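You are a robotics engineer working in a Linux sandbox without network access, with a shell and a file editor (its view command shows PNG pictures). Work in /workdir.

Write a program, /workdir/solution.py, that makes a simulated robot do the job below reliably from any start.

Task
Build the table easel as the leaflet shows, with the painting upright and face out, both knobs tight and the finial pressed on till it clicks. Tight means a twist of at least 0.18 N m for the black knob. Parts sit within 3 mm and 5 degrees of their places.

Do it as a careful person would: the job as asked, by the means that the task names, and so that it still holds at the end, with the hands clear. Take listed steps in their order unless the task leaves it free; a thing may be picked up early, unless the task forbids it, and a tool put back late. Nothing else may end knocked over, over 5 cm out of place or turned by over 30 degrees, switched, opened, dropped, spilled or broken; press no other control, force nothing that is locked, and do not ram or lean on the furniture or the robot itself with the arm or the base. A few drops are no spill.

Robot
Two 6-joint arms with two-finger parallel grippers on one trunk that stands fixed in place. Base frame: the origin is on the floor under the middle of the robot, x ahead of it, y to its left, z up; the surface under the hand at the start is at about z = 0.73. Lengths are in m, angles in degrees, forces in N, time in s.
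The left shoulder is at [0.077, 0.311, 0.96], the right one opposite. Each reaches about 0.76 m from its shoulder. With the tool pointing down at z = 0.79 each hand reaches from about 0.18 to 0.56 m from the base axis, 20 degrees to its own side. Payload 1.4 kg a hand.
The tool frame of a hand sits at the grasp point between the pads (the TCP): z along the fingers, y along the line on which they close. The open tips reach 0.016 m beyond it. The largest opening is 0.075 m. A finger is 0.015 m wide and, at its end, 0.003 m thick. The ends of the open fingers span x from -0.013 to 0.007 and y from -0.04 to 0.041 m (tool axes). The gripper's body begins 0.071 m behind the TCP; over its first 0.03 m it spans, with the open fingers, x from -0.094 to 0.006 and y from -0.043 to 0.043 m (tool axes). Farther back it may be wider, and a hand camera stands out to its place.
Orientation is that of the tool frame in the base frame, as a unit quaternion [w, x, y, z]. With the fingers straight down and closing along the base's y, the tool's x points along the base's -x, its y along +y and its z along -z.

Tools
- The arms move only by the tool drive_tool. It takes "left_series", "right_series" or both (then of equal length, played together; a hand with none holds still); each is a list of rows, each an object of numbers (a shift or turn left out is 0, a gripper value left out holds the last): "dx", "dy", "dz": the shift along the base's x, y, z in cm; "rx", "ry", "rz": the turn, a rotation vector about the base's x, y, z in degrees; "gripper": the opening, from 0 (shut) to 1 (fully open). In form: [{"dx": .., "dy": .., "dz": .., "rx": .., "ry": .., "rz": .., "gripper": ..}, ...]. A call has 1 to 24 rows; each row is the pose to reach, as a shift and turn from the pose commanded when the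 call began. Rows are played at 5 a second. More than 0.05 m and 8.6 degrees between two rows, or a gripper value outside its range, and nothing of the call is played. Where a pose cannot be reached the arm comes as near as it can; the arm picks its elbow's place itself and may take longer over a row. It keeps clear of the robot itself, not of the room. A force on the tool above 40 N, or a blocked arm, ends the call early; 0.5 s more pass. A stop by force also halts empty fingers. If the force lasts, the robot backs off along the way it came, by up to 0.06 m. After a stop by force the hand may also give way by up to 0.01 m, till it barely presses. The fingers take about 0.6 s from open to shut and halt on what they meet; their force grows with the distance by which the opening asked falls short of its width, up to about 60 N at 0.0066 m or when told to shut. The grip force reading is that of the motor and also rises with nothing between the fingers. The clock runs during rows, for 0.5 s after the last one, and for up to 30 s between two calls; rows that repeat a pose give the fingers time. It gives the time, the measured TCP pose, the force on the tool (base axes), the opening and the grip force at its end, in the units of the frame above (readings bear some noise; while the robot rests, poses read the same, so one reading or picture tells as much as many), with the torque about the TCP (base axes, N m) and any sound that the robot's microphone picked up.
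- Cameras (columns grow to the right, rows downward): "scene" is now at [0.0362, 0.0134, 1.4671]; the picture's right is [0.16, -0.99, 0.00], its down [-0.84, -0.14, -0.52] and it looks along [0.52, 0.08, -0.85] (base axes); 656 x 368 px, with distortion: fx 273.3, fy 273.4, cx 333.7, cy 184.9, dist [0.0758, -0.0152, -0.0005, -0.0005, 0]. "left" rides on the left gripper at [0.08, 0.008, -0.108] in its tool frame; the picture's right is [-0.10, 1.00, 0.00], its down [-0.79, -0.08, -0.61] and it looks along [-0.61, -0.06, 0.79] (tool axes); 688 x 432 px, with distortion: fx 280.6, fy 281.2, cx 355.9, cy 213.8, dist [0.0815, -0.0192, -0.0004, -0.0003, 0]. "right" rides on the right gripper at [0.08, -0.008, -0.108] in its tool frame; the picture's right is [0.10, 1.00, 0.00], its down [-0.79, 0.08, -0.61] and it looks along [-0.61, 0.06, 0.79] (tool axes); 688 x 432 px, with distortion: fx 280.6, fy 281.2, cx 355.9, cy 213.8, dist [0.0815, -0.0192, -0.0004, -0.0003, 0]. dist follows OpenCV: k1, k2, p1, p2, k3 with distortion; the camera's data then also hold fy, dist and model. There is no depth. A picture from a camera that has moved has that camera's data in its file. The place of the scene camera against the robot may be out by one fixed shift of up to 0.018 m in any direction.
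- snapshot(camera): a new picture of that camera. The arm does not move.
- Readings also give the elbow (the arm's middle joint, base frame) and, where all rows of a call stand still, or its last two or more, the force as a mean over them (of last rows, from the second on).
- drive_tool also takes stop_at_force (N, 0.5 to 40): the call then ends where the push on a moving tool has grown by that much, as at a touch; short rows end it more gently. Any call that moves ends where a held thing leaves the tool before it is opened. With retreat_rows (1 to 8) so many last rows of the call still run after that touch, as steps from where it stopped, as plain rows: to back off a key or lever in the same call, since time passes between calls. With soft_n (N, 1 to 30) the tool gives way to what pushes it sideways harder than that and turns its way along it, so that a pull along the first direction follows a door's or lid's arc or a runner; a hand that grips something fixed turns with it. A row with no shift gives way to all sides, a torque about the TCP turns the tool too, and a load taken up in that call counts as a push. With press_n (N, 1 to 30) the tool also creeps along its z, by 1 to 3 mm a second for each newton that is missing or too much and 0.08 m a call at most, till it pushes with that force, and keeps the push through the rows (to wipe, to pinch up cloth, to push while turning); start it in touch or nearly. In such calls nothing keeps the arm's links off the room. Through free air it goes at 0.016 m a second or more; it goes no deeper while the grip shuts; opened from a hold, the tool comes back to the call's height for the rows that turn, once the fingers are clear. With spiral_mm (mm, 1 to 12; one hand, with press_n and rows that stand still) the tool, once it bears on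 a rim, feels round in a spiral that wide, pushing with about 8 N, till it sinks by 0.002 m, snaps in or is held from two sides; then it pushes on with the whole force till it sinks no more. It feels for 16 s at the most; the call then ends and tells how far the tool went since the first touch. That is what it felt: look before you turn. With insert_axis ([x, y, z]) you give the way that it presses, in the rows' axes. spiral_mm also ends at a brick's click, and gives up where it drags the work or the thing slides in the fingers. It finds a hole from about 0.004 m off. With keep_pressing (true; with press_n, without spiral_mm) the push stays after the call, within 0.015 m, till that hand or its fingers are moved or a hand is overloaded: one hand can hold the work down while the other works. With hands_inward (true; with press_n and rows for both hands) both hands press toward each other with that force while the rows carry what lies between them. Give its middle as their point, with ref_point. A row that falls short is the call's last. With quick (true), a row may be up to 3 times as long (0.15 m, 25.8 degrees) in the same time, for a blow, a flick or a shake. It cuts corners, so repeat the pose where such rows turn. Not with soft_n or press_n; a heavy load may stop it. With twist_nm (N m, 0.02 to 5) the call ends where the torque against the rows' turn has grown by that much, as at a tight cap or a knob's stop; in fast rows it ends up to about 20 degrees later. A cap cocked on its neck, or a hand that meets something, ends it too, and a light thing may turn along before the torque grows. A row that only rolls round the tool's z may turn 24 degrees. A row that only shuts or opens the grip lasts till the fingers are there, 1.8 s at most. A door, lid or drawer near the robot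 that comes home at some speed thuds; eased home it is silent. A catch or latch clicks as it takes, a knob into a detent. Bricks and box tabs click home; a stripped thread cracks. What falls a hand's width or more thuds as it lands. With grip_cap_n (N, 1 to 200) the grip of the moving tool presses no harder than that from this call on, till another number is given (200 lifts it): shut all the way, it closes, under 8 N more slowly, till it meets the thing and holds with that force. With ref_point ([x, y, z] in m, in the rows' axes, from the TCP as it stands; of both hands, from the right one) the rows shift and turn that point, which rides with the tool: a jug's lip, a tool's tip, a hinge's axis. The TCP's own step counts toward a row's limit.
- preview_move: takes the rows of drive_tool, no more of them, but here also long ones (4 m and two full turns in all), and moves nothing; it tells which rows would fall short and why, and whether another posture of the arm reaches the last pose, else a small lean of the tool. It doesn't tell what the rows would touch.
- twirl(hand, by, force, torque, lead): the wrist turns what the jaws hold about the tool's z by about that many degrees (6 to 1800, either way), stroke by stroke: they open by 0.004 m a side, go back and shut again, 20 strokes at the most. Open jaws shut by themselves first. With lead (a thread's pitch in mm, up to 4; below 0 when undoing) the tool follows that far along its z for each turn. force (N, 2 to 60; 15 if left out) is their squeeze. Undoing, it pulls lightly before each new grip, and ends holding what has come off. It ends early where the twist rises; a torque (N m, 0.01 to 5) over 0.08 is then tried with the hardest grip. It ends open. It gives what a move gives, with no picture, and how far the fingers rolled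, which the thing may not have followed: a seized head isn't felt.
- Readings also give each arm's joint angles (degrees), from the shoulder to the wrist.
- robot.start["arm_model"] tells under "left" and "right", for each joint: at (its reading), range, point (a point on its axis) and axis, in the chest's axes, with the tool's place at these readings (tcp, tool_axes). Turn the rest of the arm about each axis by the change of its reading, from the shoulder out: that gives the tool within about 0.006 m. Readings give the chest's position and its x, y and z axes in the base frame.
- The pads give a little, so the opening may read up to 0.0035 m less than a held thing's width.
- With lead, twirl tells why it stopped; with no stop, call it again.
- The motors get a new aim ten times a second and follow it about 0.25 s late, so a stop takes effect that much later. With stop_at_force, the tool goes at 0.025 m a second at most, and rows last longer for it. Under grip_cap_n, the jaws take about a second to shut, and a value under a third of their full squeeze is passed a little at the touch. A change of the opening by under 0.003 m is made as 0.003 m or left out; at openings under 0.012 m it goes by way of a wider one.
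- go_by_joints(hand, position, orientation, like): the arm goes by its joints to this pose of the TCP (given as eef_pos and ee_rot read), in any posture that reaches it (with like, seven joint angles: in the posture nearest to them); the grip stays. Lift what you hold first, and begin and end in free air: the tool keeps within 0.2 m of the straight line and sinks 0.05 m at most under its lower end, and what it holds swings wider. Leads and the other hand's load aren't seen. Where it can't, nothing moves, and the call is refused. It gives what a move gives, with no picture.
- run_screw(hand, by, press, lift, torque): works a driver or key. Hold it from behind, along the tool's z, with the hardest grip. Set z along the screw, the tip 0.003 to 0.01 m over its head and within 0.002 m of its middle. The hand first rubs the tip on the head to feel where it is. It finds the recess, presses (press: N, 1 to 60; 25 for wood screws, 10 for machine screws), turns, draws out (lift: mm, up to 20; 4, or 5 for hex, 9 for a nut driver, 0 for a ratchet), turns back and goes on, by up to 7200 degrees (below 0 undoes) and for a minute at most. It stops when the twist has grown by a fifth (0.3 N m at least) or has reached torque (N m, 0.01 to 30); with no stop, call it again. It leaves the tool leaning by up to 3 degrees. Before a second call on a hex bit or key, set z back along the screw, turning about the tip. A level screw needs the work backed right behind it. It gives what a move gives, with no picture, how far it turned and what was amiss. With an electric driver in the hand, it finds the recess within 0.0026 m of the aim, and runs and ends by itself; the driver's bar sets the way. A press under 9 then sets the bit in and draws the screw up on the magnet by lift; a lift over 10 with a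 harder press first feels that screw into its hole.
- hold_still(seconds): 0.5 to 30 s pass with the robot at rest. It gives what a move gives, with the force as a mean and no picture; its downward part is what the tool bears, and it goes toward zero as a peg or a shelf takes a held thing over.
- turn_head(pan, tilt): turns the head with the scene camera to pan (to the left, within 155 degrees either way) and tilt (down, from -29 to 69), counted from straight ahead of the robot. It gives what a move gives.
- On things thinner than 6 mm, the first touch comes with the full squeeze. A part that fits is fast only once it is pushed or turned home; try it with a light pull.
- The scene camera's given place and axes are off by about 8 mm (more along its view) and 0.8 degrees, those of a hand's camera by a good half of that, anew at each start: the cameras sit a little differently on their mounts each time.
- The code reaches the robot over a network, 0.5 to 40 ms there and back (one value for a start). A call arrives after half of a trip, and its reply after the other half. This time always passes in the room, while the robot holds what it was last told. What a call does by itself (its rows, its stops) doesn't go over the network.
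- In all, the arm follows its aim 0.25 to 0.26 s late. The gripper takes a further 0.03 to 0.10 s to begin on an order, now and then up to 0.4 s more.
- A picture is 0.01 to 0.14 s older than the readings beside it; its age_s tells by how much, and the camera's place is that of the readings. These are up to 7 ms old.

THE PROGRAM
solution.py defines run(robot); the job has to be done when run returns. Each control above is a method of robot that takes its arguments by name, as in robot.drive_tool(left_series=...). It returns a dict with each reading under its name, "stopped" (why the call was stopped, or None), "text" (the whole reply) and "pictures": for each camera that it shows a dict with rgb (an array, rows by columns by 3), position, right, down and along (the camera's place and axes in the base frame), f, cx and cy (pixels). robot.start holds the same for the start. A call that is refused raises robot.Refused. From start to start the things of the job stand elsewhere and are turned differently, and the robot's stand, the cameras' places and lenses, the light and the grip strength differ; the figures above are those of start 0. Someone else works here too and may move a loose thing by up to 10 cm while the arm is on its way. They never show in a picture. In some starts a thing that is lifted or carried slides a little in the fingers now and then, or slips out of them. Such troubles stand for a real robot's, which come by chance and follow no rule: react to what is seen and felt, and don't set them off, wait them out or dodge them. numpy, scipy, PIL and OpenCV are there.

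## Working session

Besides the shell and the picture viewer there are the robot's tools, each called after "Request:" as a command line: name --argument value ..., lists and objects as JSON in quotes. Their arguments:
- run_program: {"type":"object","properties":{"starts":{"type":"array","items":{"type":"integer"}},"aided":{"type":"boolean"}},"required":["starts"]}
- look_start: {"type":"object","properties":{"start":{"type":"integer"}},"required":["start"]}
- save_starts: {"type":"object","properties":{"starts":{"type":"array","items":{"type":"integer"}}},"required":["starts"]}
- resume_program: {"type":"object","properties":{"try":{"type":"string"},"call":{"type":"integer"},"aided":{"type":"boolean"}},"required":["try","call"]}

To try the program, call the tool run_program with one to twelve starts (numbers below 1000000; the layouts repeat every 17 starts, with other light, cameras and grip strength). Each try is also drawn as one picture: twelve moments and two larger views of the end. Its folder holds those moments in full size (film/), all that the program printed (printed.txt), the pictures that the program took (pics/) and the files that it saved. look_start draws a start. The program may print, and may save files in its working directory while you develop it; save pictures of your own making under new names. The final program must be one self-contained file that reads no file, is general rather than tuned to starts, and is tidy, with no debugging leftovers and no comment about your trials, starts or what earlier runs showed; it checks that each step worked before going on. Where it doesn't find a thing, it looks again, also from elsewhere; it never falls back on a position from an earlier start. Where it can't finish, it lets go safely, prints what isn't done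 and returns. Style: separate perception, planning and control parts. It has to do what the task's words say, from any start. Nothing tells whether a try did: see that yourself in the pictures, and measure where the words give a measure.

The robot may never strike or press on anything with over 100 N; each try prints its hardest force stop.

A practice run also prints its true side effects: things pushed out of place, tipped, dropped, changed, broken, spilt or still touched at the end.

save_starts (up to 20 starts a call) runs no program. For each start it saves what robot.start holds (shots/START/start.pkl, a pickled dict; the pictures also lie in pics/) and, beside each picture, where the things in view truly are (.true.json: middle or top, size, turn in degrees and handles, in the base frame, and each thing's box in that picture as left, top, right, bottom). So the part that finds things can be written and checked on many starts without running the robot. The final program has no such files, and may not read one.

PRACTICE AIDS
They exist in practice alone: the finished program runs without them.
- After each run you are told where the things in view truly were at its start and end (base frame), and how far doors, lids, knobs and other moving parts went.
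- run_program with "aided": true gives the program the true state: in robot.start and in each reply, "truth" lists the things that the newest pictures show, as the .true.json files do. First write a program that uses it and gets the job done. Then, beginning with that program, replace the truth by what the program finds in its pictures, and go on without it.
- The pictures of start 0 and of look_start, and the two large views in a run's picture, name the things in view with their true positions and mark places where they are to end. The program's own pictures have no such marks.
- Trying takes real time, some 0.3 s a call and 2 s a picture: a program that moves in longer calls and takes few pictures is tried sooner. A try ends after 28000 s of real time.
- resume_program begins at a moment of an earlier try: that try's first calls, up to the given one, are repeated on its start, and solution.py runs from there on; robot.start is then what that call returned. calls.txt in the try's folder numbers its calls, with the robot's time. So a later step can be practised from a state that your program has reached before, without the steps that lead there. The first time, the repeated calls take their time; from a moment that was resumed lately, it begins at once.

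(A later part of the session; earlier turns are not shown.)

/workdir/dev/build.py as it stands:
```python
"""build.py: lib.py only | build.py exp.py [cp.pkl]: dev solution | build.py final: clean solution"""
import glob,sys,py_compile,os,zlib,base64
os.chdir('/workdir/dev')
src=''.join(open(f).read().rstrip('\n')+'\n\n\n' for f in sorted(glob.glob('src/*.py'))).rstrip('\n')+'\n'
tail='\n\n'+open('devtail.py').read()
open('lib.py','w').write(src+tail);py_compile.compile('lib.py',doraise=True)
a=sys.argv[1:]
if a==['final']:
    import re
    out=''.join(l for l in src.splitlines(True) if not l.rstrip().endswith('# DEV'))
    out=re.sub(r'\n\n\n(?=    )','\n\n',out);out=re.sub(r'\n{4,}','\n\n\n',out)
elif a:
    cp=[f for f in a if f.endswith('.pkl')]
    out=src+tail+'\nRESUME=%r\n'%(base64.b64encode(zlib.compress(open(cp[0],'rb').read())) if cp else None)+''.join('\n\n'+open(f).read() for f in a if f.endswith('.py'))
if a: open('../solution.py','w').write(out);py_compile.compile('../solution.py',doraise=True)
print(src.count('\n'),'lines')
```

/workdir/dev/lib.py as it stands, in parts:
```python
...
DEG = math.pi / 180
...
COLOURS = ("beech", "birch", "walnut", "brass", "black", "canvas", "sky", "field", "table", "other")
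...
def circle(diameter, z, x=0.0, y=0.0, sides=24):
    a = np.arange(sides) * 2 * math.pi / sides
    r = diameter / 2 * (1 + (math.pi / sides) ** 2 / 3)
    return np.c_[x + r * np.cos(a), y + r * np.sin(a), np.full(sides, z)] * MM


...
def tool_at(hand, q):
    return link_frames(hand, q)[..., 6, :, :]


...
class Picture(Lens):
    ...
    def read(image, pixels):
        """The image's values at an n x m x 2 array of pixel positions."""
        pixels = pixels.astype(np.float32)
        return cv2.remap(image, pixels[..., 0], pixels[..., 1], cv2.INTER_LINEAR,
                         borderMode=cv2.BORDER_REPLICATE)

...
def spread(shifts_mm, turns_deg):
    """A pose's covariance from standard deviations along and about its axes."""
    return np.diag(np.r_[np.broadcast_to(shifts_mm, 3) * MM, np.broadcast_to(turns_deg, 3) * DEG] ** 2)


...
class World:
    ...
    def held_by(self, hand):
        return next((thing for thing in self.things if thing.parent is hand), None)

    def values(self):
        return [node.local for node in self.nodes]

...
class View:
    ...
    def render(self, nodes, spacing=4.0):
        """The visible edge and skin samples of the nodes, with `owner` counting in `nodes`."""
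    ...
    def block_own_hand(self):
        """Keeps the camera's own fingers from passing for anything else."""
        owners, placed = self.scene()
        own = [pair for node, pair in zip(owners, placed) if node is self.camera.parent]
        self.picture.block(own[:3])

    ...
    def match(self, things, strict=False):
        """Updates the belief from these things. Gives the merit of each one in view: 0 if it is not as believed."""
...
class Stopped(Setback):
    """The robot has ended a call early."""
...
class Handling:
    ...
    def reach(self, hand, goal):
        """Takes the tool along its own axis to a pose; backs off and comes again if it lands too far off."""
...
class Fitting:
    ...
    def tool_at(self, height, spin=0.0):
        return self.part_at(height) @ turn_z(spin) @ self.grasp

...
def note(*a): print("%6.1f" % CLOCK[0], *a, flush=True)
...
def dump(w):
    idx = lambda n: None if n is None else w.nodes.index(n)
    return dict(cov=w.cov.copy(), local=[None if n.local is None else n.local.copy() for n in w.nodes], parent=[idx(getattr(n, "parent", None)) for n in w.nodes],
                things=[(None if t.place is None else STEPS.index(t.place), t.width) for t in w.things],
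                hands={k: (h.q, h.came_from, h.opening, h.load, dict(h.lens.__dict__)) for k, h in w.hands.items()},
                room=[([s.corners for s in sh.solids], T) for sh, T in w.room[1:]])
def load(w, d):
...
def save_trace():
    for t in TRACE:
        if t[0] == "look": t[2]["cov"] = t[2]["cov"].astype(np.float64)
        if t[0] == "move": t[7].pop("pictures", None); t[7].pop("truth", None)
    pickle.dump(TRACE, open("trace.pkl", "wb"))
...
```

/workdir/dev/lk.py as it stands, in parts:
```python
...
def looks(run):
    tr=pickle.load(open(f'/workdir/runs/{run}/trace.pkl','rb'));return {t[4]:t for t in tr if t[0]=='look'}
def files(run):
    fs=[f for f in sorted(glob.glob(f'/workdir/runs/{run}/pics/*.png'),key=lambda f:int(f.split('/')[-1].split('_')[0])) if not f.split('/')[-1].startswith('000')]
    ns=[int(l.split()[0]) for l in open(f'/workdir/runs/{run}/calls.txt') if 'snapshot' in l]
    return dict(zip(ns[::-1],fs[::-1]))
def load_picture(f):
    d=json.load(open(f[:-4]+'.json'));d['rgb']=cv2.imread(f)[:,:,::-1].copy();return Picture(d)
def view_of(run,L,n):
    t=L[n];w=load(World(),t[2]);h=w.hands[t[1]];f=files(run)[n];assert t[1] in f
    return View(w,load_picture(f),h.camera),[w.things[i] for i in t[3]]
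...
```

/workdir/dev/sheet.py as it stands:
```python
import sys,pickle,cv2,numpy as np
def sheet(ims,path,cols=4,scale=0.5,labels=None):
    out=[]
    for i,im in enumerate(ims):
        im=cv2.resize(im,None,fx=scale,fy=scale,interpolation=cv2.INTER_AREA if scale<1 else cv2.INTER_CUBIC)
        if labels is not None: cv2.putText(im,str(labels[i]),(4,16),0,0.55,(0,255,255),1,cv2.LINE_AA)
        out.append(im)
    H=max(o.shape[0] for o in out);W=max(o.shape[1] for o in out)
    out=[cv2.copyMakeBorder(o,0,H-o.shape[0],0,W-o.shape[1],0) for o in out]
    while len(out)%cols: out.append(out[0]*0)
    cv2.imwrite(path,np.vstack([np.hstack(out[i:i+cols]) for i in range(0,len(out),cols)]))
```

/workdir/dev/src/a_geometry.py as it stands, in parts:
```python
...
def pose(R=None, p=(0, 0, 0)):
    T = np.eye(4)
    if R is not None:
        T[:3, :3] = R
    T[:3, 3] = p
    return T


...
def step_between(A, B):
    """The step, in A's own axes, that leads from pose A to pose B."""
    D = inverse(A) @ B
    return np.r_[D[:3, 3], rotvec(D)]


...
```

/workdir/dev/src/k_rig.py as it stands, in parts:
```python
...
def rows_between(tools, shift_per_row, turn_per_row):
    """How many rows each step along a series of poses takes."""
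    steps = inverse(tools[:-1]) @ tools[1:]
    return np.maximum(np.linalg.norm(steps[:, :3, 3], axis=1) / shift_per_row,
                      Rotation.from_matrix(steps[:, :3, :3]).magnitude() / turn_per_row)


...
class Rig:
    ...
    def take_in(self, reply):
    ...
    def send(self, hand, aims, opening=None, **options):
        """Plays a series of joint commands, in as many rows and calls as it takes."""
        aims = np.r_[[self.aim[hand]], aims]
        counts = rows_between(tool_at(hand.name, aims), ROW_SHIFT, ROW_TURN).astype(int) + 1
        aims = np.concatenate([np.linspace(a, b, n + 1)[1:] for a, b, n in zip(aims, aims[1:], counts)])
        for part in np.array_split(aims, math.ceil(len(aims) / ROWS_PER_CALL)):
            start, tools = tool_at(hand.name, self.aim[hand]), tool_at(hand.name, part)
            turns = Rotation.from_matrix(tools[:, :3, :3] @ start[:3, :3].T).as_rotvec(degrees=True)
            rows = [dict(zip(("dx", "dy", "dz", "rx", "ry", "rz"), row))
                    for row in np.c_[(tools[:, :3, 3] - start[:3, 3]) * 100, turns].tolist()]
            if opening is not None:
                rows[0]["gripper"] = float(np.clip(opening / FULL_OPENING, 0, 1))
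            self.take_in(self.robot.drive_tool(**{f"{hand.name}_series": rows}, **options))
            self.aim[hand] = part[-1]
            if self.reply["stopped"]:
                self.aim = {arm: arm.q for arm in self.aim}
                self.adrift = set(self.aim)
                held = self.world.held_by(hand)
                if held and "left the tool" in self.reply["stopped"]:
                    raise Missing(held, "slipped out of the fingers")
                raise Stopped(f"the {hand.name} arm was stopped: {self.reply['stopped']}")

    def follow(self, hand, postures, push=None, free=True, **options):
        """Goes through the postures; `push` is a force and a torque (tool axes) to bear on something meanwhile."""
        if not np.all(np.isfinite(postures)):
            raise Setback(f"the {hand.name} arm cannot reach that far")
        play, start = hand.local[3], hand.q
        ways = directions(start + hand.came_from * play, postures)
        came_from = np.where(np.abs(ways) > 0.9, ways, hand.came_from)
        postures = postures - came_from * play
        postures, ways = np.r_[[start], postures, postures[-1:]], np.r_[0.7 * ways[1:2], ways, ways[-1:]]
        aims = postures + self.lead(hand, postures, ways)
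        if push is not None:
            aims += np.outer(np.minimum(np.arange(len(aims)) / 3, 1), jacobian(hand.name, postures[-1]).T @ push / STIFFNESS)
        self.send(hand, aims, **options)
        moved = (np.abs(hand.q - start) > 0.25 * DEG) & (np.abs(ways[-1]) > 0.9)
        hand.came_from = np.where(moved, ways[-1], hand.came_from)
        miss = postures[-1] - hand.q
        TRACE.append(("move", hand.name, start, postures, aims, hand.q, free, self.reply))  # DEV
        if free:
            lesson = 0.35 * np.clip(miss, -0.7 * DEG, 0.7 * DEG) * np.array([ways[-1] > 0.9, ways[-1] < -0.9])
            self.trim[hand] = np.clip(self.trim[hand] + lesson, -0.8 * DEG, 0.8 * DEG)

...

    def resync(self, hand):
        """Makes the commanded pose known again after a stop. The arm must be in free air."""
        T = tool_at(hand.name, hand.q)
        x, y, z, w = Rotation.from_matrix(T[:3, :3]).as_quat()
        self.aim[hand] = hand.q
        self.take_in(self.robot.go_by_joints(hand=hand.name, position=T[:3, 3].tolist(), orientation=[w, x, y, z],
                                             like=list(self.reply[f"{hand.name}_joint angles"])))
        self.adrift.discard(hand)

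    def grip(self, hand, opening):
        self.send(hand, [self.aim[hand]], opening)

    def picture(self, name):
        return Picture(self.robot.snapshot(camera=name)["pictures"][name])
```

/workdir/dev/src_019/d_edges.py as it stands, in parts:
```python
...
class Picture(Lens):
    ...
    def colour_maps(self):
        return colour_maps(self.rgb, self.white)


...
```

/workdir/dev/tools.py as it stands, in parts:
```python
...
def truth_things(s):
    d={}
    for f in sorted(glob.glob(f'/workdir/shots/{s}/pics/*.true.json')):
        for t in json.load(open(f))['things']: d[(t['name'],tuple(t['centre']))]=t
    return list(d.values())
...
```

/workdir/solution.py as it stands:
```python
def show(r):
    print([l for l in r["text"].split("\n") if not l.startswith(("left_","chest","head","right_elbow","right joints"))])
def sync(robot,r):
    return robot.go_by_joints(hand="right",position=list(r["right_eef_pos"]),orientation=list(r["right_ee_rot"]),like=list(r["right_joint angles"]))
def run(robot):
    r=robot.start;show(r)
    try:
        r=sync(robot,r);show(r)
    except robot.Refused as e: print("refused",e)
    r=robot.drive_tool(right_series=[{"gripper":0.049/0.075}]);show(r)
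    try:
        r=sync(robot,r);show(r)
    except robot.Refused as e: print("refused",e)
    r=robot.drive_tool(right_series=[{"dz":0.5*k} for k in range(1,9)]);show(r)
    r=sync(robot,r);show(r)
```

```bash
cd /workdir/dev; cat > q.py <<'E'
from tools import *
import re
for run in ['021_start1','021_start11','021_start7','020_start1','020_start7','020_start2']:
    tr=pickle.load(open(f'/workdir/runs/{run}/trace.pkl','rb'));L=[]
    for t in tr:
        if t[0]!='move': continue
        r=t[7];h=t[1]
        m=np.abs(t[3][-1]-t[5])/DEG
        if t[6] and m.max()>1.6: L.append((r['clock'],h[0],round(m.max(),1),int(m.argmax()+1),round(np.linalg.norm(step_between(tool_at(h,t[3][-1]),tool_at(h,t[5]))[:3])*1e3)))
    print(run,len(L),L[:14])
E
python q.py | sed 's/np.float64//g' | cut -c1-700
```

```text
021_start1 4 [(201.7, 'r', (1.7), 3, 9), (227.8, 'l', (1.7), 3, 6), (749.5, 'r', (1.8), 3, 3), (753.8, 'r', (3.5), 3, 2)]
021_start11 35 [(378.8, 'r', (1.7), 3, 9), (674.1, 'r', (8.4), 4, 1), (680.9, 'r', (4.3), 5, 2), (693.8, 'r', (12.1), 6, 3), (757.4, 'r', (3.9), 5, 2), (759.5, 'r', (4.3), 5, 12), (761.9, 'r', (3.9), 3, 8), (763.6, 'r', (3.8), 4, 6), (765.4, 'r', (3.5), 5, 5), (767.3, 'r', (3.8), 4, 8), (769.0, 'r', (3.4), 4, 5), (771.0, 'r', (4.2), 4, 7), (772.7, 'r', (3.7), 4, 5), (774.6, 'r', (4.0), 4, 7)]
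021_start7 5 [(129.5, 'l', (2.1), 3, 2), (791.5, 'r', (3.0), 3, 2), (975.5, 'r', (10.6), 3, 16), (983.2, 'r', (8.6), 5, 5), (985.5, 'r', (8.3), 5, 2)]
020_start1 0 []
020_start7 0 []
020_start2 0 []
```

```bash
cd /workdir/dev; python - <<'E'
import re
p='src/k_rig.py';s=open(p).read()
a=s.index("            self.take_in(self.robot.drive_tool(");b=s.index("    def follow(")
s=s[:a]+'''            self.aim[hand] = part[-1]
            self.play(hand, rows, **options)

    def play(self, hand, rows, **options):
        try:
            self.take_in(self.robot.drive_tool(**{f"{hand.name}_series": rows}, **options))
            stop, short = self.reply["stopped"], re.search("out of reach.*", self.reply["text"])
        except self.robot.Refused as refusal:
            stop, short = str(refusal), None
        if stop or short:
            note("  STOP", hand.name, stop, short and short[0][40:])  # DEV
        for arm in self.aim:
            if stop or (short and arm is hand):
                self.resync(arm)
        held = self.world.held_by(hand)
        if held and "left the tool" in (stop or ""):
            raise Slipped(held, "slipped out of the fingers")
        if stop or (short and len(rows) > 1):
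            raise Stopped(f"the {hand.name} arm was stopped: {stop or short[0]}")

'''+s[b:]
s=s.replace('''        play, start = hand.local[3], hand.q
''','''        if hand in self.adrift:
            self.resync(hand)
        play, start = hand.local[3], hand.q
''')
s=s.replace('''        if free:
            lesson''','''        if free and rows_between(tool_at(hand.name, np.array([postures[-1], hand.q])), 14 * MM, 3.5 * DEG)[0] > 1:
            self.resync(hand)
            raise Stopped(f"the {hand.name} arm did not get where it was sent")
        if free:
            lesson''')
a=s.index("    def resync(");b=s.index("    def picture(")
s=s[:a]+'''    def resync(self, hand):
        """Makes the present pose the commanded one, which is not known after a call that ended early."""
        T = tool_at(hand.name, hand.q)
        x, y, z, w = Rotation.from_matrix(T[:3, :3]).as_quat()
        self.aim[hand] = hand.q
        try:
            self.take_in(self.robot.go_by_joints(hand=hand.name, position=T[:3, 3].tolist(), orientation=[w, x, y, z],
                                                 like=list(self.reply[f"{hand.name}_joint angles"])))
            self.adrift.discard(hand)
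        except self.robot.Refused as refusal:
            note("  NO RESYNC", refusal)  # DEV
            self.adrift.add(hand)

    def grip(self, hand, opening):
        self.send(hand, [self.aim[hand]], opening)

'''+s[b:]
open(p,'w').write(s)
E
python - <<'E'
import cv2,numpy as np
ims=[cv2.imread(f'/workdir/shots/{s}/pics/000_scene.png') for s in (0,1,2,3,5,8)]
cv2.imwrite('/tmp/a.png',np.vstack([np.hstack(ims[k:k+2]) for k in (0,2,4)]))
E
ls /workdir/shots/0 /workdir/shots/0/pics
```

```text
/workdir/shots/0:
pics
start.pkl

/workdir/shots/0/pics:
000_left.json
000_left.png
000_left.true.json
000_right.json
000_right.png
000_right.true.json
000_scene.json
000_scene.png
000_scene.true.json
```

View /tmp/a.png

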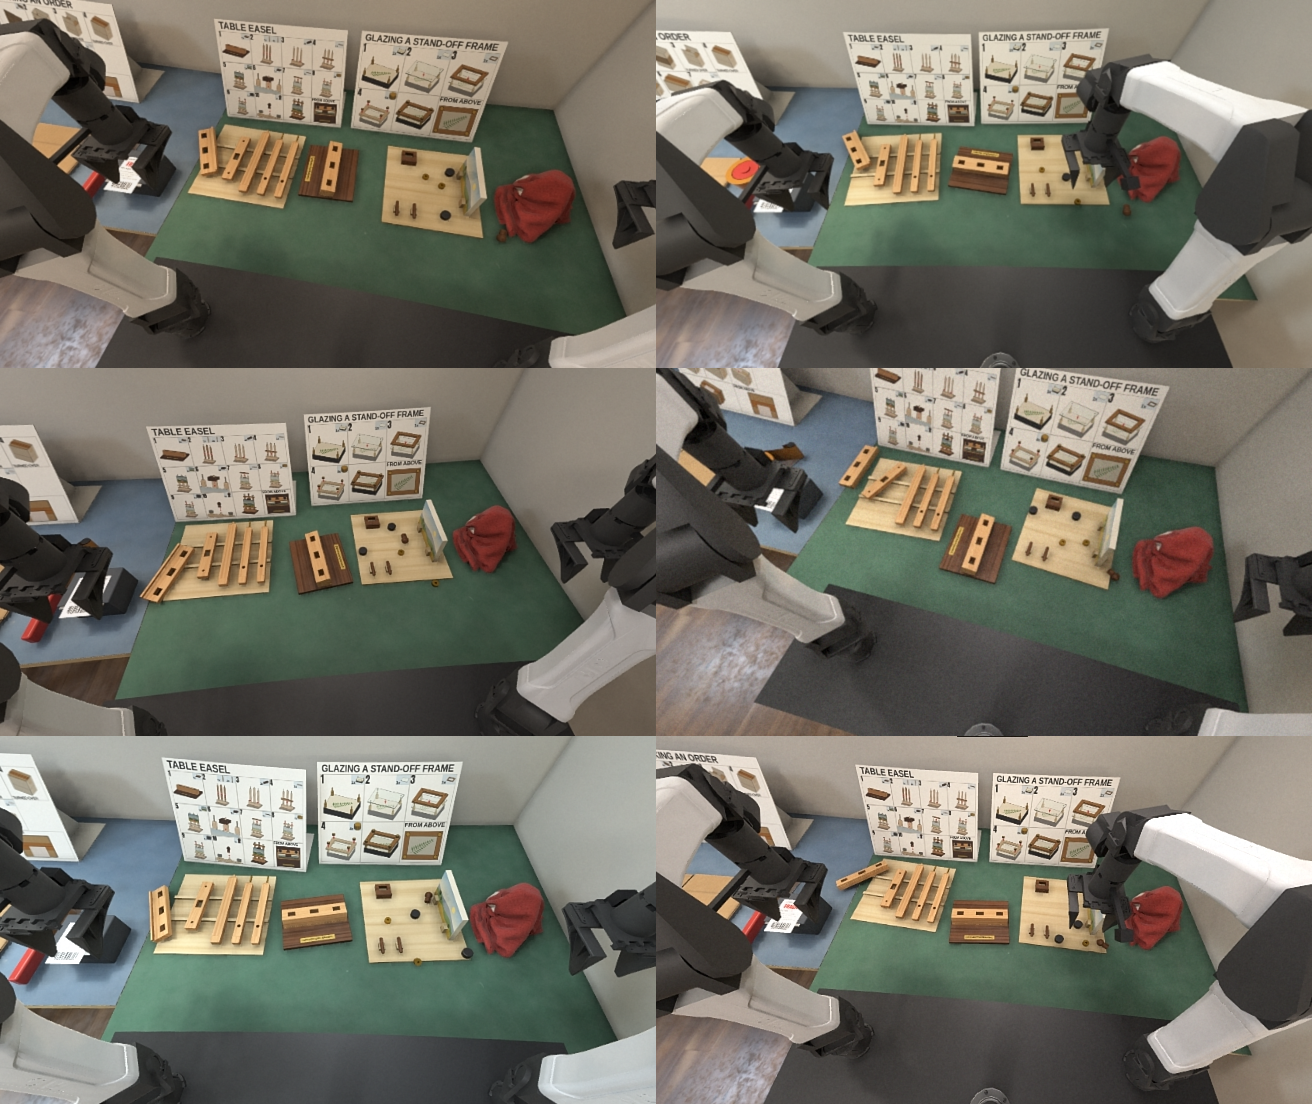

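```bash
cd /workdir/dev; python build.py; cat lk.py; ls ../runs/021_start1/pics | head -5; ls ../runs/021_start1/pics | wc -l; for r in ../runs/01[2-9]* ../runs/02[01]*; do echo $r $(ls $r/pics | grep -c png); done; cat ../shots/0/pics/000_scene.true.json | head -c 900
```

```text
2651 lines
from tools import *
import sys
def looks(run):
    tr=pickle.load(open(f'/workdir/runs/{run}/trace.pkl','rb'));return {t[4]:t for t in tr if t[0]=='look'}
def files(run):
    fs=[f for f in sorted(glob.glob(f'/workdir/runs/{run}/pics/*.png'),key=lambda f:int(f.split('/')[-1].split('_')[0])) if not f.split('/')[-1].startswith('000')]
    ns=[int(l.split()[0]) for l in open(f'/workdir/runs/{run}/calls.txt') if 'snapshot' in l]
    return dict(zip(ns[::-1],fs[::-1]))
def load_picture(f):
    d=json.load(open(f[:-4]+'.json'));d['rgb']=cv2.imread(f)[:,:,::-1].copy();return Picture(d)
def view_of(run,L,n):
    t=L[n];w=load(World(),t[2]);h=w.hands[t[1]];f=files(run)[n];assert t[1] in f
    return View(w,load_picture(f),h.camera),[w.things[i] for i in t[3]]
if __name__=='__main__':
    run=sys.argv[1];L=looks(run);ims=[];ns=list(map(int,sys.argv[2:]))
    for n in ns:
        v,wanted=view_of(run,L,n);w=v.world
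        near=[t for t in w.things if t.known and np.linalg.norm(t.middle-v.pose[:3,3])<0.4+t.shape.radius]
        f=v.match(near);ims.append(draw(v,near,marks=f))
    sheet(ims,'/tmp/lk.png',2,1.0,ns)
000_left.json
000_left.png
000_right.json
000_right.png
000_scene.json
284
../runs/012_start0 47
../runs/013_start0 4
../runs/014_start0 3
../runs/015_start0 44
../runs/016_start0 1
../runs/017_start4 115
../runs/018_start1 11
../runs/018_start2 58
../runs/019_start1 103
../runs/019_start6 287
../runs/019_start7 85
../runs/020_start1 53
../runs/020_start2 52
../runs/020_start7 47
../runs/021_start1 142
../runs/021_start11 257
../runs/021_start7 204
../runs/021_start9 45
{"time_s": 0.0, "things": [{"name": "easel base", "centre": [0.535, 0.11, 0.756], "size": [0.2, 0.17, 0.051], "yaw": -178.0, "tilt": 0, "foot_top_z": [0.73, 0.781], "box": [298, 141, 359, 203]}, {"name": "easel upright", "centre": [0.531, 0.245, 0.752], "size": [0.022, 0.016, 0.25], "yaw": -91.0, "tilt": 90, "foot_top_z": [0.744, 0.76], "box": [274, 135, 299, 199]}, {"name": "stop peg", "centre": [0.433, -0.109, 0.749], "size": [0.01, 0.01, 0.048], "yaw": -90.0, "tilt": 90, "foot_top_z": [0.743, 0.755], "box": [395, 200, 399, 216]}, {"name": "brass collar", "centre": [0.539, -0.242, 0.74], "size": [0.02, 0.02, 0.009], "yaw": -20.0, "tilt": 0, "foot_top_z": [0.736, 0.745], "box": [438, 183, 446, 190]}, {"name": "easel upright", "centre": [0.532, 0.299, 0.752], "size": [0.022, 0.016, 0.25], "yaw": -91.0, "tilt": 90, "foot_top_z": [0.744, 0.76], "box": [256, 133, 284, 196]}, {"name": "stop 
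```

```bash
cd /workdir/dev; cat > col1.py <<'E'
"""collect colour samples from matched hand pictures"""
from lk import *
out=[]
def table_mask(rgb):
    c=cv2.blur(rgb.astype(np.float32),(5,5))+2;r,g,b=c.transpose(2,0,1)
    return (g>1.2*r)&(g>1.03*b)&(g>25)
for run in sys.argv[2:]:
    try: L=looks(run)
    except Exception as e: print(run,e);continue
    ns=sorted(L);ns=ns[:14]+ns[14::max(1,len(ns)//28)]
    for n in ns:
        try: v,wanted=view_of(run,L,n)
        except Exception as e: print(run,n,repr(e)[:80]);break
        w=v.world;near=[t for t in w.things if t.known and np.linalg.norm(t.middle-v.pose[:3,3])<0.4+t.shape.radius]
        v.block_own_hand();f=v.match(near);good=[t for t in f if f[t]>0.62]
        P=v.picture;m=table_mask(P.rgb);rec=dict(run=run,n=n,cam=L[n][1],table=np.median(P.rgb[m],0) if m.sum()>3000 else None,share=m.mean(),mean=P.rgb.mean((0,1)))
        if good:
            E,S=v.render(good);c,r=S.pixel.round().astype(int).T
            rec.update(rgb=cv2.blur(P.rgb,(3,3))[r,c],colour=S.colour,kind=[good[o].kind.name for o in S.owner])
        out.append(rec)
pickle.dump(out,open(sys.argv[1],'wb'))
E
(python col1.py /tmp/c1.pkl 021_start1 021_start11 021_start9 020_start2 > /tmp/c1.log 2>&1 &) ; time python col1.py /tmp/c2.pkl 021_start7 019_start6 017_start4 015_start0; sleep 20; cat /tmp/c1.log; python - <<'E'
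import pickle,numpy as np
np.set_printoptions(precision=0,suppress=True,linewidth=200)
D=pickle.load(open('/tmp/c1.pkl','rb'))+pickle.load(open('/tmp/c2.pkl','rb'))
for run in sorted({d['run'] for d in D}):
  for cam in('left','right'):
    R=[d for d in D if d['run']==run and d['cam']==cam]
    t=np.array([d['table'] for d in R if d['table'] is not None]);s=f"{run} {cam} {len(R)} table {np.median(t,0)} sd {t.std(0)} mean {np.mean([d['mean'].mean() for d in R]):.0f}+-{np.std([d['mean'].mean() for d in R]):.0f}"
    for k in range(3):
        c=np.array([np.median(d['rgb'][d['colour']==k],0) for d in R if 'rgb' in d and (d['colour']==k).sum()>10])
        if len(c): s+=f" | {np.median(c,0)} {c.std(0)[1]:.0f}"
    print(s)
E
```

```text
015_start0 left 24 table [64. 80. 62.] sd [ 8. 10.  8.] mean 83+-12
015_start0 right 16 table [80. 98. 76.] sd [12. 14. 11.] mean 95+-16
017_start4 left 28 table [70. 90. 72.] sd [ 9. 11.  9.] mean 87+-9
017_start4 right 18 table [68. 82. 63.] sd [11. 13. 10.] mean 80+-10
019_start6 left 31 table [ 87. 110.  84.] sd [ 9. 12.  9.] mean 106+-13 | [176. 129.  80.] 36 | [225. 195. 139.] 23 | [97. 63. 41.] 16
019_start6 right 12 table [ 81. 104.  79.] sd [ 9. 11.  9.] mean 117+-11 | [136.  91.  50.] 24 | [221. 190. 133.] 16 | [80. 52. 28.] 14
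020_start2 left 18 table [74. 99. 81.] sd [5. 6. 6.] mean 94+-8 | [135. 102.  67.] 33 | [192. 168. 126.] 21 | [74. 48. 32.] 8
020_start2 right 19 table [ 79. 104.  85.] sd [11. 15. 12.] mean 99+-14 | [128.  92.  53.] 20 | [209. 184. 138.] 15 | [94. 64. 43.] 8
021_start1 left 22 table [ 77. 101.  82.] sd [7. 9. 7.] mean 103+-13 | [160. 119.  79.] 28 | [186. 163. 118.] 16 | [83. 58. 39.] 8
021_start1 right 23 table [ 77. 106.  86.] sd [7. 9. 8.] mean 102+-16 | [110.  80.  45.] 26 | [177. 163. 121.] 32 | [72. 52. 35.] 9
021_start11 left 19 table [ 93. 114.  89.] sd [7. 9. 7.] mean 102+-12 | [163. 115.  71.] 23 | [221. 182. 132.] 20 | [80. 52. 34.] 11
021_start11 right 24 table [ 99. 123.  95.] sd [15. 18. 15.] mean 102+-15 | [112.  75.  42.] 23 | [228. 200. 150.] 19 | [91. 57. 35.] 18
021_start7 left 23 table [ 86. 105.  80.] sd [13. 16. 12.] mean 101+-13 | [152. 103.  62.] 31 | [206. 167. 116.] 28 | [75. 50. 33.] 14
021_start7 right 18 table [ 94. 114.  83.] sd [12. 14. 10.] mean 120+-17 | [151.  96.  52.] 30 | [240. 198. 140.] 33 | [106.  66.  41.] 15
021_start9 left 19 table [74. 96. 79.] sd [7. 9. 8.] mean 98+-12 | [149. 105.  65.] 18 | [179. 150. 110.] 8 | [95. 62. 41.] 6
021_start9 right 23 table [ 88. 123. 104.] sd [4. 6. 5.] mean 103+-8 | [225. 190. 137.] 45 | [222. 206. 162.] 15 | [118.  94.  78.] 12
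real	3m7.144s
user	3m3.788s
sys	0m0.766s
```

```bash
cd /workdir/dev; cat > col2.py <<'E'
from tools import *
D=[d for d in pickle.load(open('/tmp/c1.pkl','rb'))+pickle.load(open('/tmp/c2.pkl','rb')) if 'rgb' in d and d['table'] is not None]
def feat(c):
    l=np.log(c+8.0);return np.stack([l[...,0]-l[...,1],l[...,1]-l[...,2],l.mean(-1)],-1)
W={}
for d in D: W.setdefault((d['run'],d['cam']),[]).append(feat(d['table']))
W={k:np.median(v,0) for k,v in W.items()};ref=np.mean(list(W.values()),0);print(ref,{k:(v-ref).round(2).tolist() for k,v in W.items()})
F=np.concatenate([feat(d['rgb'])-W[d['run'],d['cam']]+ref for d in D]);C=np.concatenate([d['colour'] for d in D]);K=np.concatenate([d['kind'] for d in D])
pickle.dump((F,C,K,ref),open('/tmp/F.pkl','wb'))
im=np.full((640,1300,3),255,np.uint8)
cols=[(0,128,255),(0,220,220),(20,40,120),(200,0,200),(0,0,0),(160,160,160),(255,100,0),(0,160,0)]
o=np.random.default_rng(0).permutation(len(F));cnt=np.bincount(C)
for i in o:
    if np.random.random()>2500/cnt[C[i]]: continue
    f=F[i];cv2.circle(im,(int(250+f[0]*500),int(500-f[1]*450)),1,cols[C[i]],-1);cv2.circle(im,(int(900+f[0]*500),int(620-(f[2]-3)*230)),1,cols[C[i]],-1)
for x in np.arange(-.4,.7,.2):
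    for x0 in (250,900): cv2.putText(im,'%.1f'%x,(int(x0+x*500),635),0,.4,(0,0,0))
for y in np.arange(-.2,1.1,.2): cv2.putText(im,'%.1f'%y,(0,int(500-y*450)),0,.4,(0,0,0))
for y in np.arange(3,5.7,.5): cv2.putText(im,'%.1f'%y,(660,int(620-(y-3)*230)),0,.4,(0,0,0))
cv2.imwrite('/tmp/a.png',im)
for k in range(8):
    for kind in np.unique(K[C==k]):
        f=F[(C==k)&(K==kind)];print(COLOURS[k],kind,len(f),np.percentile(f,[10,50,90],axis=0).T.round(2).tolist())
E
python col2.py
```

```text
[-0.24  0.22  4.6 ] {('021_start1', 'left'): [-0.02, -0.03, -0.05], ('021_start1', 'right'): [-0.05, -0.03, -0.03], ('021_start11', 'left'): [0.03, 0.01, 0.06], ('021_start11', 'right'): [0.04, 0.02, 0.12], ('021_start9', 'left'): [0.0, -0.03, -0.09], ('021_start9', 'right'): [-0.07, -0.07, 0.12], ('020_start2', 'left'): [-0.02, -0.03, -0.07], ('020_start2', 'right'): [-0.03, -0.03, -0.03], ('021_start7', 'left'): [0.05, 0.04, -0.02], ('021_start7', 'right'): [0.06, 0.08, 0.04], ('019_start6', 'left'): [0.01, 0.03, 0.01], ('019_start6', 'right'): [0.01, 0.03, -0.05]}
beech base 2322 [[0.24, 0.3, 0.36], [0.36, 0.43, 0.51], [4.19, 4.74, 5.17]]
beech ledge 1208 [[0.21, 0.28, 0.38], [0.36, 0.42, 0.56], [4.36, 4.95, 5.27]]
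beech mast 2998 [[0.25, 0.31, 0.38], [0.38, 0.47, 0.57], [4.13, 4.62, 5.17]]
beech rail 1721 [[0.2, 0.28, 0.4], [0.34, 0.41, 0.57], [4.42, 5.05, 5.28]]
beech upright 6758 [[0.22, 0.3, 0.39], [0.37, 0.45, 0.56], [4.21, 4.62, 5.22]]
birch board 2432 [[0.08, 0.14, 0.17], [0.26, 0.3, 0.35], [4.76, 5.22, 5.35]]
birch tray 1669 [[0.08, 0.14, 0.2], [0.25, 0.3, 0.36], [4.48, 5.2, 5.36]]
walnut base 2360 [[0.24, 0.34, 0.4], [0.2, 0.31, 0.41], [3.85, 4.36, 4.61]]
walnut finial 112 [[0.25, 0.37, 0.42], [0.29, 0.41, 0.53], [3.55, 3.99, 4.28]]
walnut holder 1628 [[0.3, 0.4, 0.44], [0.33, 0.46, 0.54], [3.64, 3.94, 4.51]]
walnut peg 4451 [[0.31, 0.38, 0.43], [0.3, 0.39, 0.5], [3.74, 4.17, 4.56]]
brass base 142 [[0.18, 0.2, 0.24], [0.54, 0.61, 0.73], [4.5, 4.86, 5.11]]
brass collar 3332 [[0.08, 0.31, 0.42], [0.76, 1.12, 1.49], [3.67, 4.29, 4.91]]
black knob 2844 [[0.04, 0.11, 0.19], [0.06, 0.19, 0.35], [3.54, 3.91, 4.35]]
canvas painting 361 [[0.07, 0.1, 0.15], [0.15, 0.22, 0.29], [4.22, 4.87, 5.23]]
sky painting 281 [[-0.13, -0.08, -0.02], [-0.05, 0.01, 0.07], [4.77, 5.02, 5.17]]
field painting 291 [[-0.19, 0.2, 0.26], [0.45, 0.87, 1.04], [4.31, 4.49, 4.67]]
```

View /tmp/a.png

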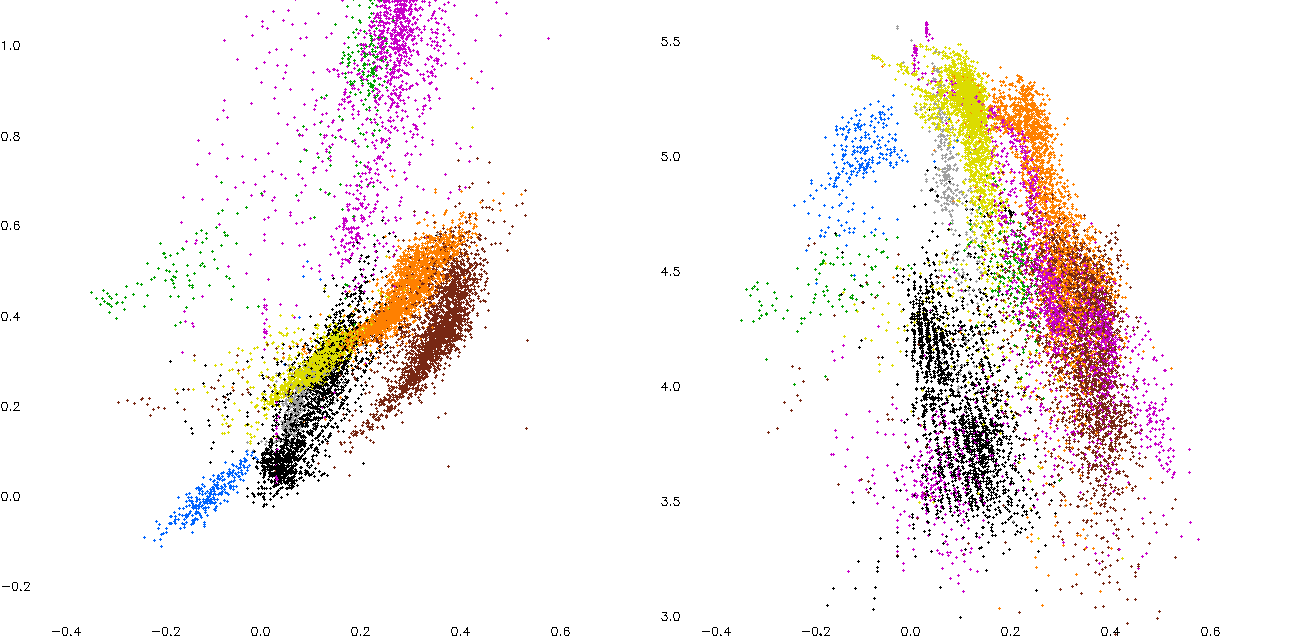

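```bash
cd /workdir/dev; cat > col3.py <<'E'
from tools import *
from lk import files
D=[d for d in pickle.load(open('/tmp/c1.pkl','rb'))+pickle.load(open('/tmp/c2.pkl','rb')) if 'rgb' in d and d['table'] is not None]
def feat(c):
    l=np.log(c+8.0);return np.stack([l.mean(-1),l[...,0]-l[...,1],l[...,1]-l[...,2]],-1)
W={}
for d in D: W.setdefault((d['run'],d['cam']),[]).append(feat(d['table']))
print(np.mean([np.std(v,0) for v in W.values()],0).round(3).tolist())
W={k:np.median(v,0) for k,v in W.items()};ref=np.mean(list(W.values()),0)
C=np.concatenate([d['colour'] for d in D])
def fit(f):
    keep=np.ones(len(f),bool)
    for _ in range(6):
        m=f[keep].mean(0);L=np.linalg.cholesky(np.cov(f[keep].T)*1.15);keep=(np.linalg.solve(L,(f-m).T)**2).sum(0)<9
    return m,L
for name,off in (('none',lambda d:0),('run',lambda d:W[d['run'],d['cam']]-ref),('picture',lambda d:feat(d['table'])-ref),('half',lambda d:(feat(d['table'])-ref)*(0.6,1,1))):
    F=np.concatenate([feat(d['rgb'])-off(d) for d in D]);print(name)
    for k in range(8 if name=='half' else 3):
        m,L=fit(F[C==k]);print('  ',COLOURS[k],m.round(2).tolist(),L[np.tril_indices(3)].round(3).tolist())
T=[]
for d in D[::6]:
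    rgb=cv2.blur(cv2.imread(files(d['run'])[d['n']])[:,:,::-1],(3,3));c=rgb.astype(float)+2;r,g,b=c.transpose(2,0,1);m=(g>1.13*r)&(g>1.03*b)
    m=cv2.erode(m.astype(np.uint8),np.ones((5,5)))>0
    T.append(feat(rgb[m][::50])-(feat(d['table'])-ref)*(0.6,1,1))
m,L=fit(np.concatenate(T));print('table',m.round(2).tolist(),L[np.tril_indices(3)].round(3).tolist(),np.percentile(np.concatenate(T),[1,5,50,95,99],axis=0))
for s in range(17):
    rgb=cv2.imread(f'/workdir/shots/{s}/pics/000_scene.png')[:,:,::-1];c=cv2.blur(rgb.astype(np.float32),(5,5))+2;r,g,b=c.transpose(2,0,1);m=(g>1.2*r)&(g>1.03*b)&(g>25);print((feat(np.median(rgb[m],0))-ref).round(2),end=' ')
E
python col3.py
```

```text
[0.101, 0.008, 0.007]
none
   beech [4.76, 0.29, 0.44] [0.4, -0.055, 0.053, -0.068, 0.039, 0.037]
   birch [5.21, 0.13, 0.29] [0.17, -0.023, 0.041, -0.022, 0.032, 0.024]
   walnut [4.19, 0.36, 0.38] [0.342, -0.026, 0.071, -0.075, 0.063, 0.053]
run
   beech [4.77, 0.3, 0.45] [0.393, -0.049, 0.038, -0.063, 0.031, 0.03]
   birch [5.19, 0.14, 0.3] [0.164, -0.016, 0.023, -0.02, 0.018, 0.017]
   walnut [4.19, 0.37, 0.38] [0.321, -0.022, 0.043, -0.069, 0.045, 0.048]
picture
   beech [4.77, 0.3, 0.45] [0.383, -0.048, 0.039, -0.064, 0.029, 0.032]
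   birch [5.2, 0.14, 0.3] [0.177, -0.014, 0.025, -0.02, 0.016, 0.019]
   walnut [4.2, 0.37, 0.39] [0.327, -0.02, 0.045, -0.068, 0.046, 0.052]
half
   beech [4.77, 0.3, 0.45] [0.382, -0.05, 0.037, -0.065, 0.026, 0.032]
   birch [5.21, 0.14, 0.3] [0.158, -0.017, 0.024, -0.022, 0.014, 0.019]
   walnut [4.19, 0.37, 0.39] [0.326, -0.022, 0.045, -0.07, 0.043, 0.05]
   brass [4.37, 0.31, 1.13] [0.414, -0.029, 0.104, -0.185, 0.129, 0.183]
   black [3.96, 0.11, 0.19] [0.311, -0.034, 0.051, -0.069, 0.079, 0.066]
   canvas [4.9, 0.1, 0.22] [0.356, -0.017, 0.023, -0.042, 0.024, 0.029]
   sky [5.06, -0.08, 0.01] [0.201, 0.023, 0.045, 0.002, 0.041, 0.018]
   field [4.56, 0.09, 0.79] [0.164, 0.047, 0.197, 0.006, 0.232, 0.084]
table [4.6, -0.23, 0.21] [0.131, 0.001, 0.02, -0.002, -0.006, 0.012] [[ 3.9  -0.28  0.18]
 [ 4.22 -0.27  0.19]
 [ 4.6  -0.23  0.21]
 [ 4.78 -0.2   0.24]
 [ 4.97 -0.18  0.26]]
[-0.28  0.03  0.02] [-0.1  -0.   -0.03] [-0.18  0.01 -0.03] [-0.12 -0.01 -0.05] [-0.13  0.05  0.02] [ 0.02 -0.07 -0.07] [-0.04 -0.03  0.01] [-0.05  0.04  0.01] [-0.04  0.02 -0.05] [-0.01 -0.12 -0.11] [-0.15  0.03  0.01] [-0.05  0.03 -0.01] [-0.3  -0.04 -0.05] [-0.14 -0.02 -0.01] [-0.29  0.04  0.  ] [-0.18  0.    0.  ] [ 0.01  0.   -0.05] 
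```

```bash
cd /workdir/dev; cat > src/e_colours.py <<'E'
# ======================================================================
# Perception, part 2: colours
# ======================================================================

# Per colour, in the logarithms of (brightness, red / green, green / blue): the mean, and the lower triangle of its spread.
PALETTE = {
    "beech": ((4.77, 0.30, 0.45), (0.38, -0.05, 0.04, -0.065, 0.026, 0.035)),
    "birch": ((5.15, 0.14, 0.30), (0.28, -0.025, 0.028, -0.03, 0.014, 0.027)),
    "walnut": ((4.15, 0.37, 0.39), (0.31, -0.022, 0.05, -0.07, 0.043, 0.055)),
    "brass": ((4.45, 0.28, 1.05), (0.42, -0.03, 0.11, -0.2, 0.1, 0.22)),
    "black": ((3.85, 0.08, 0.15), (0.33, -0.03, 0.055, -0.06, 0.075, 0.066)),
    "canvas": ((4.95, 0.08, 0.18), (0.33, -0.017, 0.03, -0.042, 0.024, 0.035)),
    "sky": ((5.06, -0.08, 0.01), (0.25, 0.023, 0.045, 0.0, 0.04, 0.025)),
    "field": ((4.56, 0.09, 0.79), (0.25, 0.04, 0.2, 0.0, 0.23, 0.1)),
    "green top": ((4.45, -0.23, 0.21), (0.35, 0.0, 0.04, 0.0, 0.0, 0.04)),
    "blue top": ((4.75, -0.13, -0.11), (0.3, 0.0, 0.045, 0.0, 0.025, 0.04))}
TABLE_SHADE = np.array([4.6, -0.235, 0.215])


def shades(rgb):
    """A picture in the palette's terms, balanced so that the green table looks as it usually does."""
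    red, green, blue = np.log(cv2.GaussianBlur(rgb.astype(np.float32), (0, 0), 0.8) + 8).transpose(2, 0, 1)
    shade = np.array([(red + green + blue) / 3, red - green, green - blue])
    table = shade[:, (shade[0] > 3.6) & (shade[1] < -0.11) & (shade[2] > 0.05) & (shade[2] < 0.4)]
    if table.shape[1] > 2500:
        shade -= ((np.median(table, 1) - TABLE_SHADE) * (0.6, 1, 1)).astype(np.float32)[:, None, None]
    return shade


def colour_maps(rgb):
    """For each colour, how well (0 to 1) each pixel may be of it."""
    shade, likely = shades(rgb).reshape(3, -1), []
    for mean, triangle in (PALETTE[colour] for colour in COLOURS):
        root = np.zeros((3, 3), np.float32)
        root[np.tril_indices(3)] = triangle
        off = np.linalg.inv(root) @ (shade - np.float32(mean)[:, None])
        likely.append(1 / np.square(np.square(1 + np.einsum("in,in->n", off, off) / 5)))
    likely = np.array(likely).reshape(-1, *rgb.shape[:2])
    return np.minimum(1.3 * likely / (likely + 0.3 * likely.max(0) + 0.008), 1)
E
sed -i 's/^COLOURS = .*/COLOURS = ("beech", "birch", "walnut", "brass", "black", "canvas", "sky", "field", "green top", "blue top")/' src/b_shapes.py
sed -i '/self.white = np.ones(3)/d; s/colour_maps(self.rgb, self.white)/colour_maps(self.rgb)/' src/d_edges.py
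python build.py; cat > col4.py <<'E'
from lk import *
cols=np.array([(0,128,255),(0,230,230),(20,40,120),(200,0,200),(0,0,0),(230,230,230),(255,200,100),(0,255,150),(0,110,0),(200,60,0)],np.uint8)
def show(f):
    P=load_picture(f);t=time.time();m=P.colour_maps;dt=time.time()-t
    c=cols[m.argmax(0)];c[m.max(0)<0.5]=(128,128,128);im=P.rgb[:,:,::-1]
    if 'scene' not in f: im,c=im[::-1,::-1],c[::-1,::-1]
    return np.hstack([cv2.resize(x,(656,400),interpolation=cv2.INTER_NEAREST) for x in (im,c)])
if __name__=='__main__':
    fs=['/workdir/shots/12/pics/000_scene.png',list(files('021_start7').values())[-2],list(files('021_start11').values())[-6]]
    cv2.imwrite('/tmp/a.png',np.vstack([show(f) for f in fs]))
    for s in (0,5,9,12):
        sh=shades(load_picture(f'/workdir/shots/{s}/pics/000_scene.png').rgb);b=sh[:,(sh[2]<-0.03)&(sh[1]<-0.05)];print(b.shape,np.percentile(b,[10,50,90],axis=1).T)
    print({t['foot_top_z'][0] for s in range(17) for t in truth_things(s) if t['name']=='easel base'})
E
python col4.py
```

```text
2687 lines
(3, 8247) [[ 4.62  4.88  5.1 ]
 [-0.13 -0.11 -0.08]
 [-0.09 -0.07 -0.04]]
(3, 11213) [[ 4.66  4.94  5.16]
 [-0.13 -0.11 -0.09]
 [-0.07 -0.06 -0.04]]
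(3, 11525) [[ 4.61  4.92  5.13]
 [-0.13 -0.11 -0.09]
 [-0.08 -0.06 -0.03]]
(3, 9393) [[ 4.53  4.87  5.02]
 [-0.13 -0.11 -0.09]
 [-0.08 -0.07 -0.04]]
{0.73}
```

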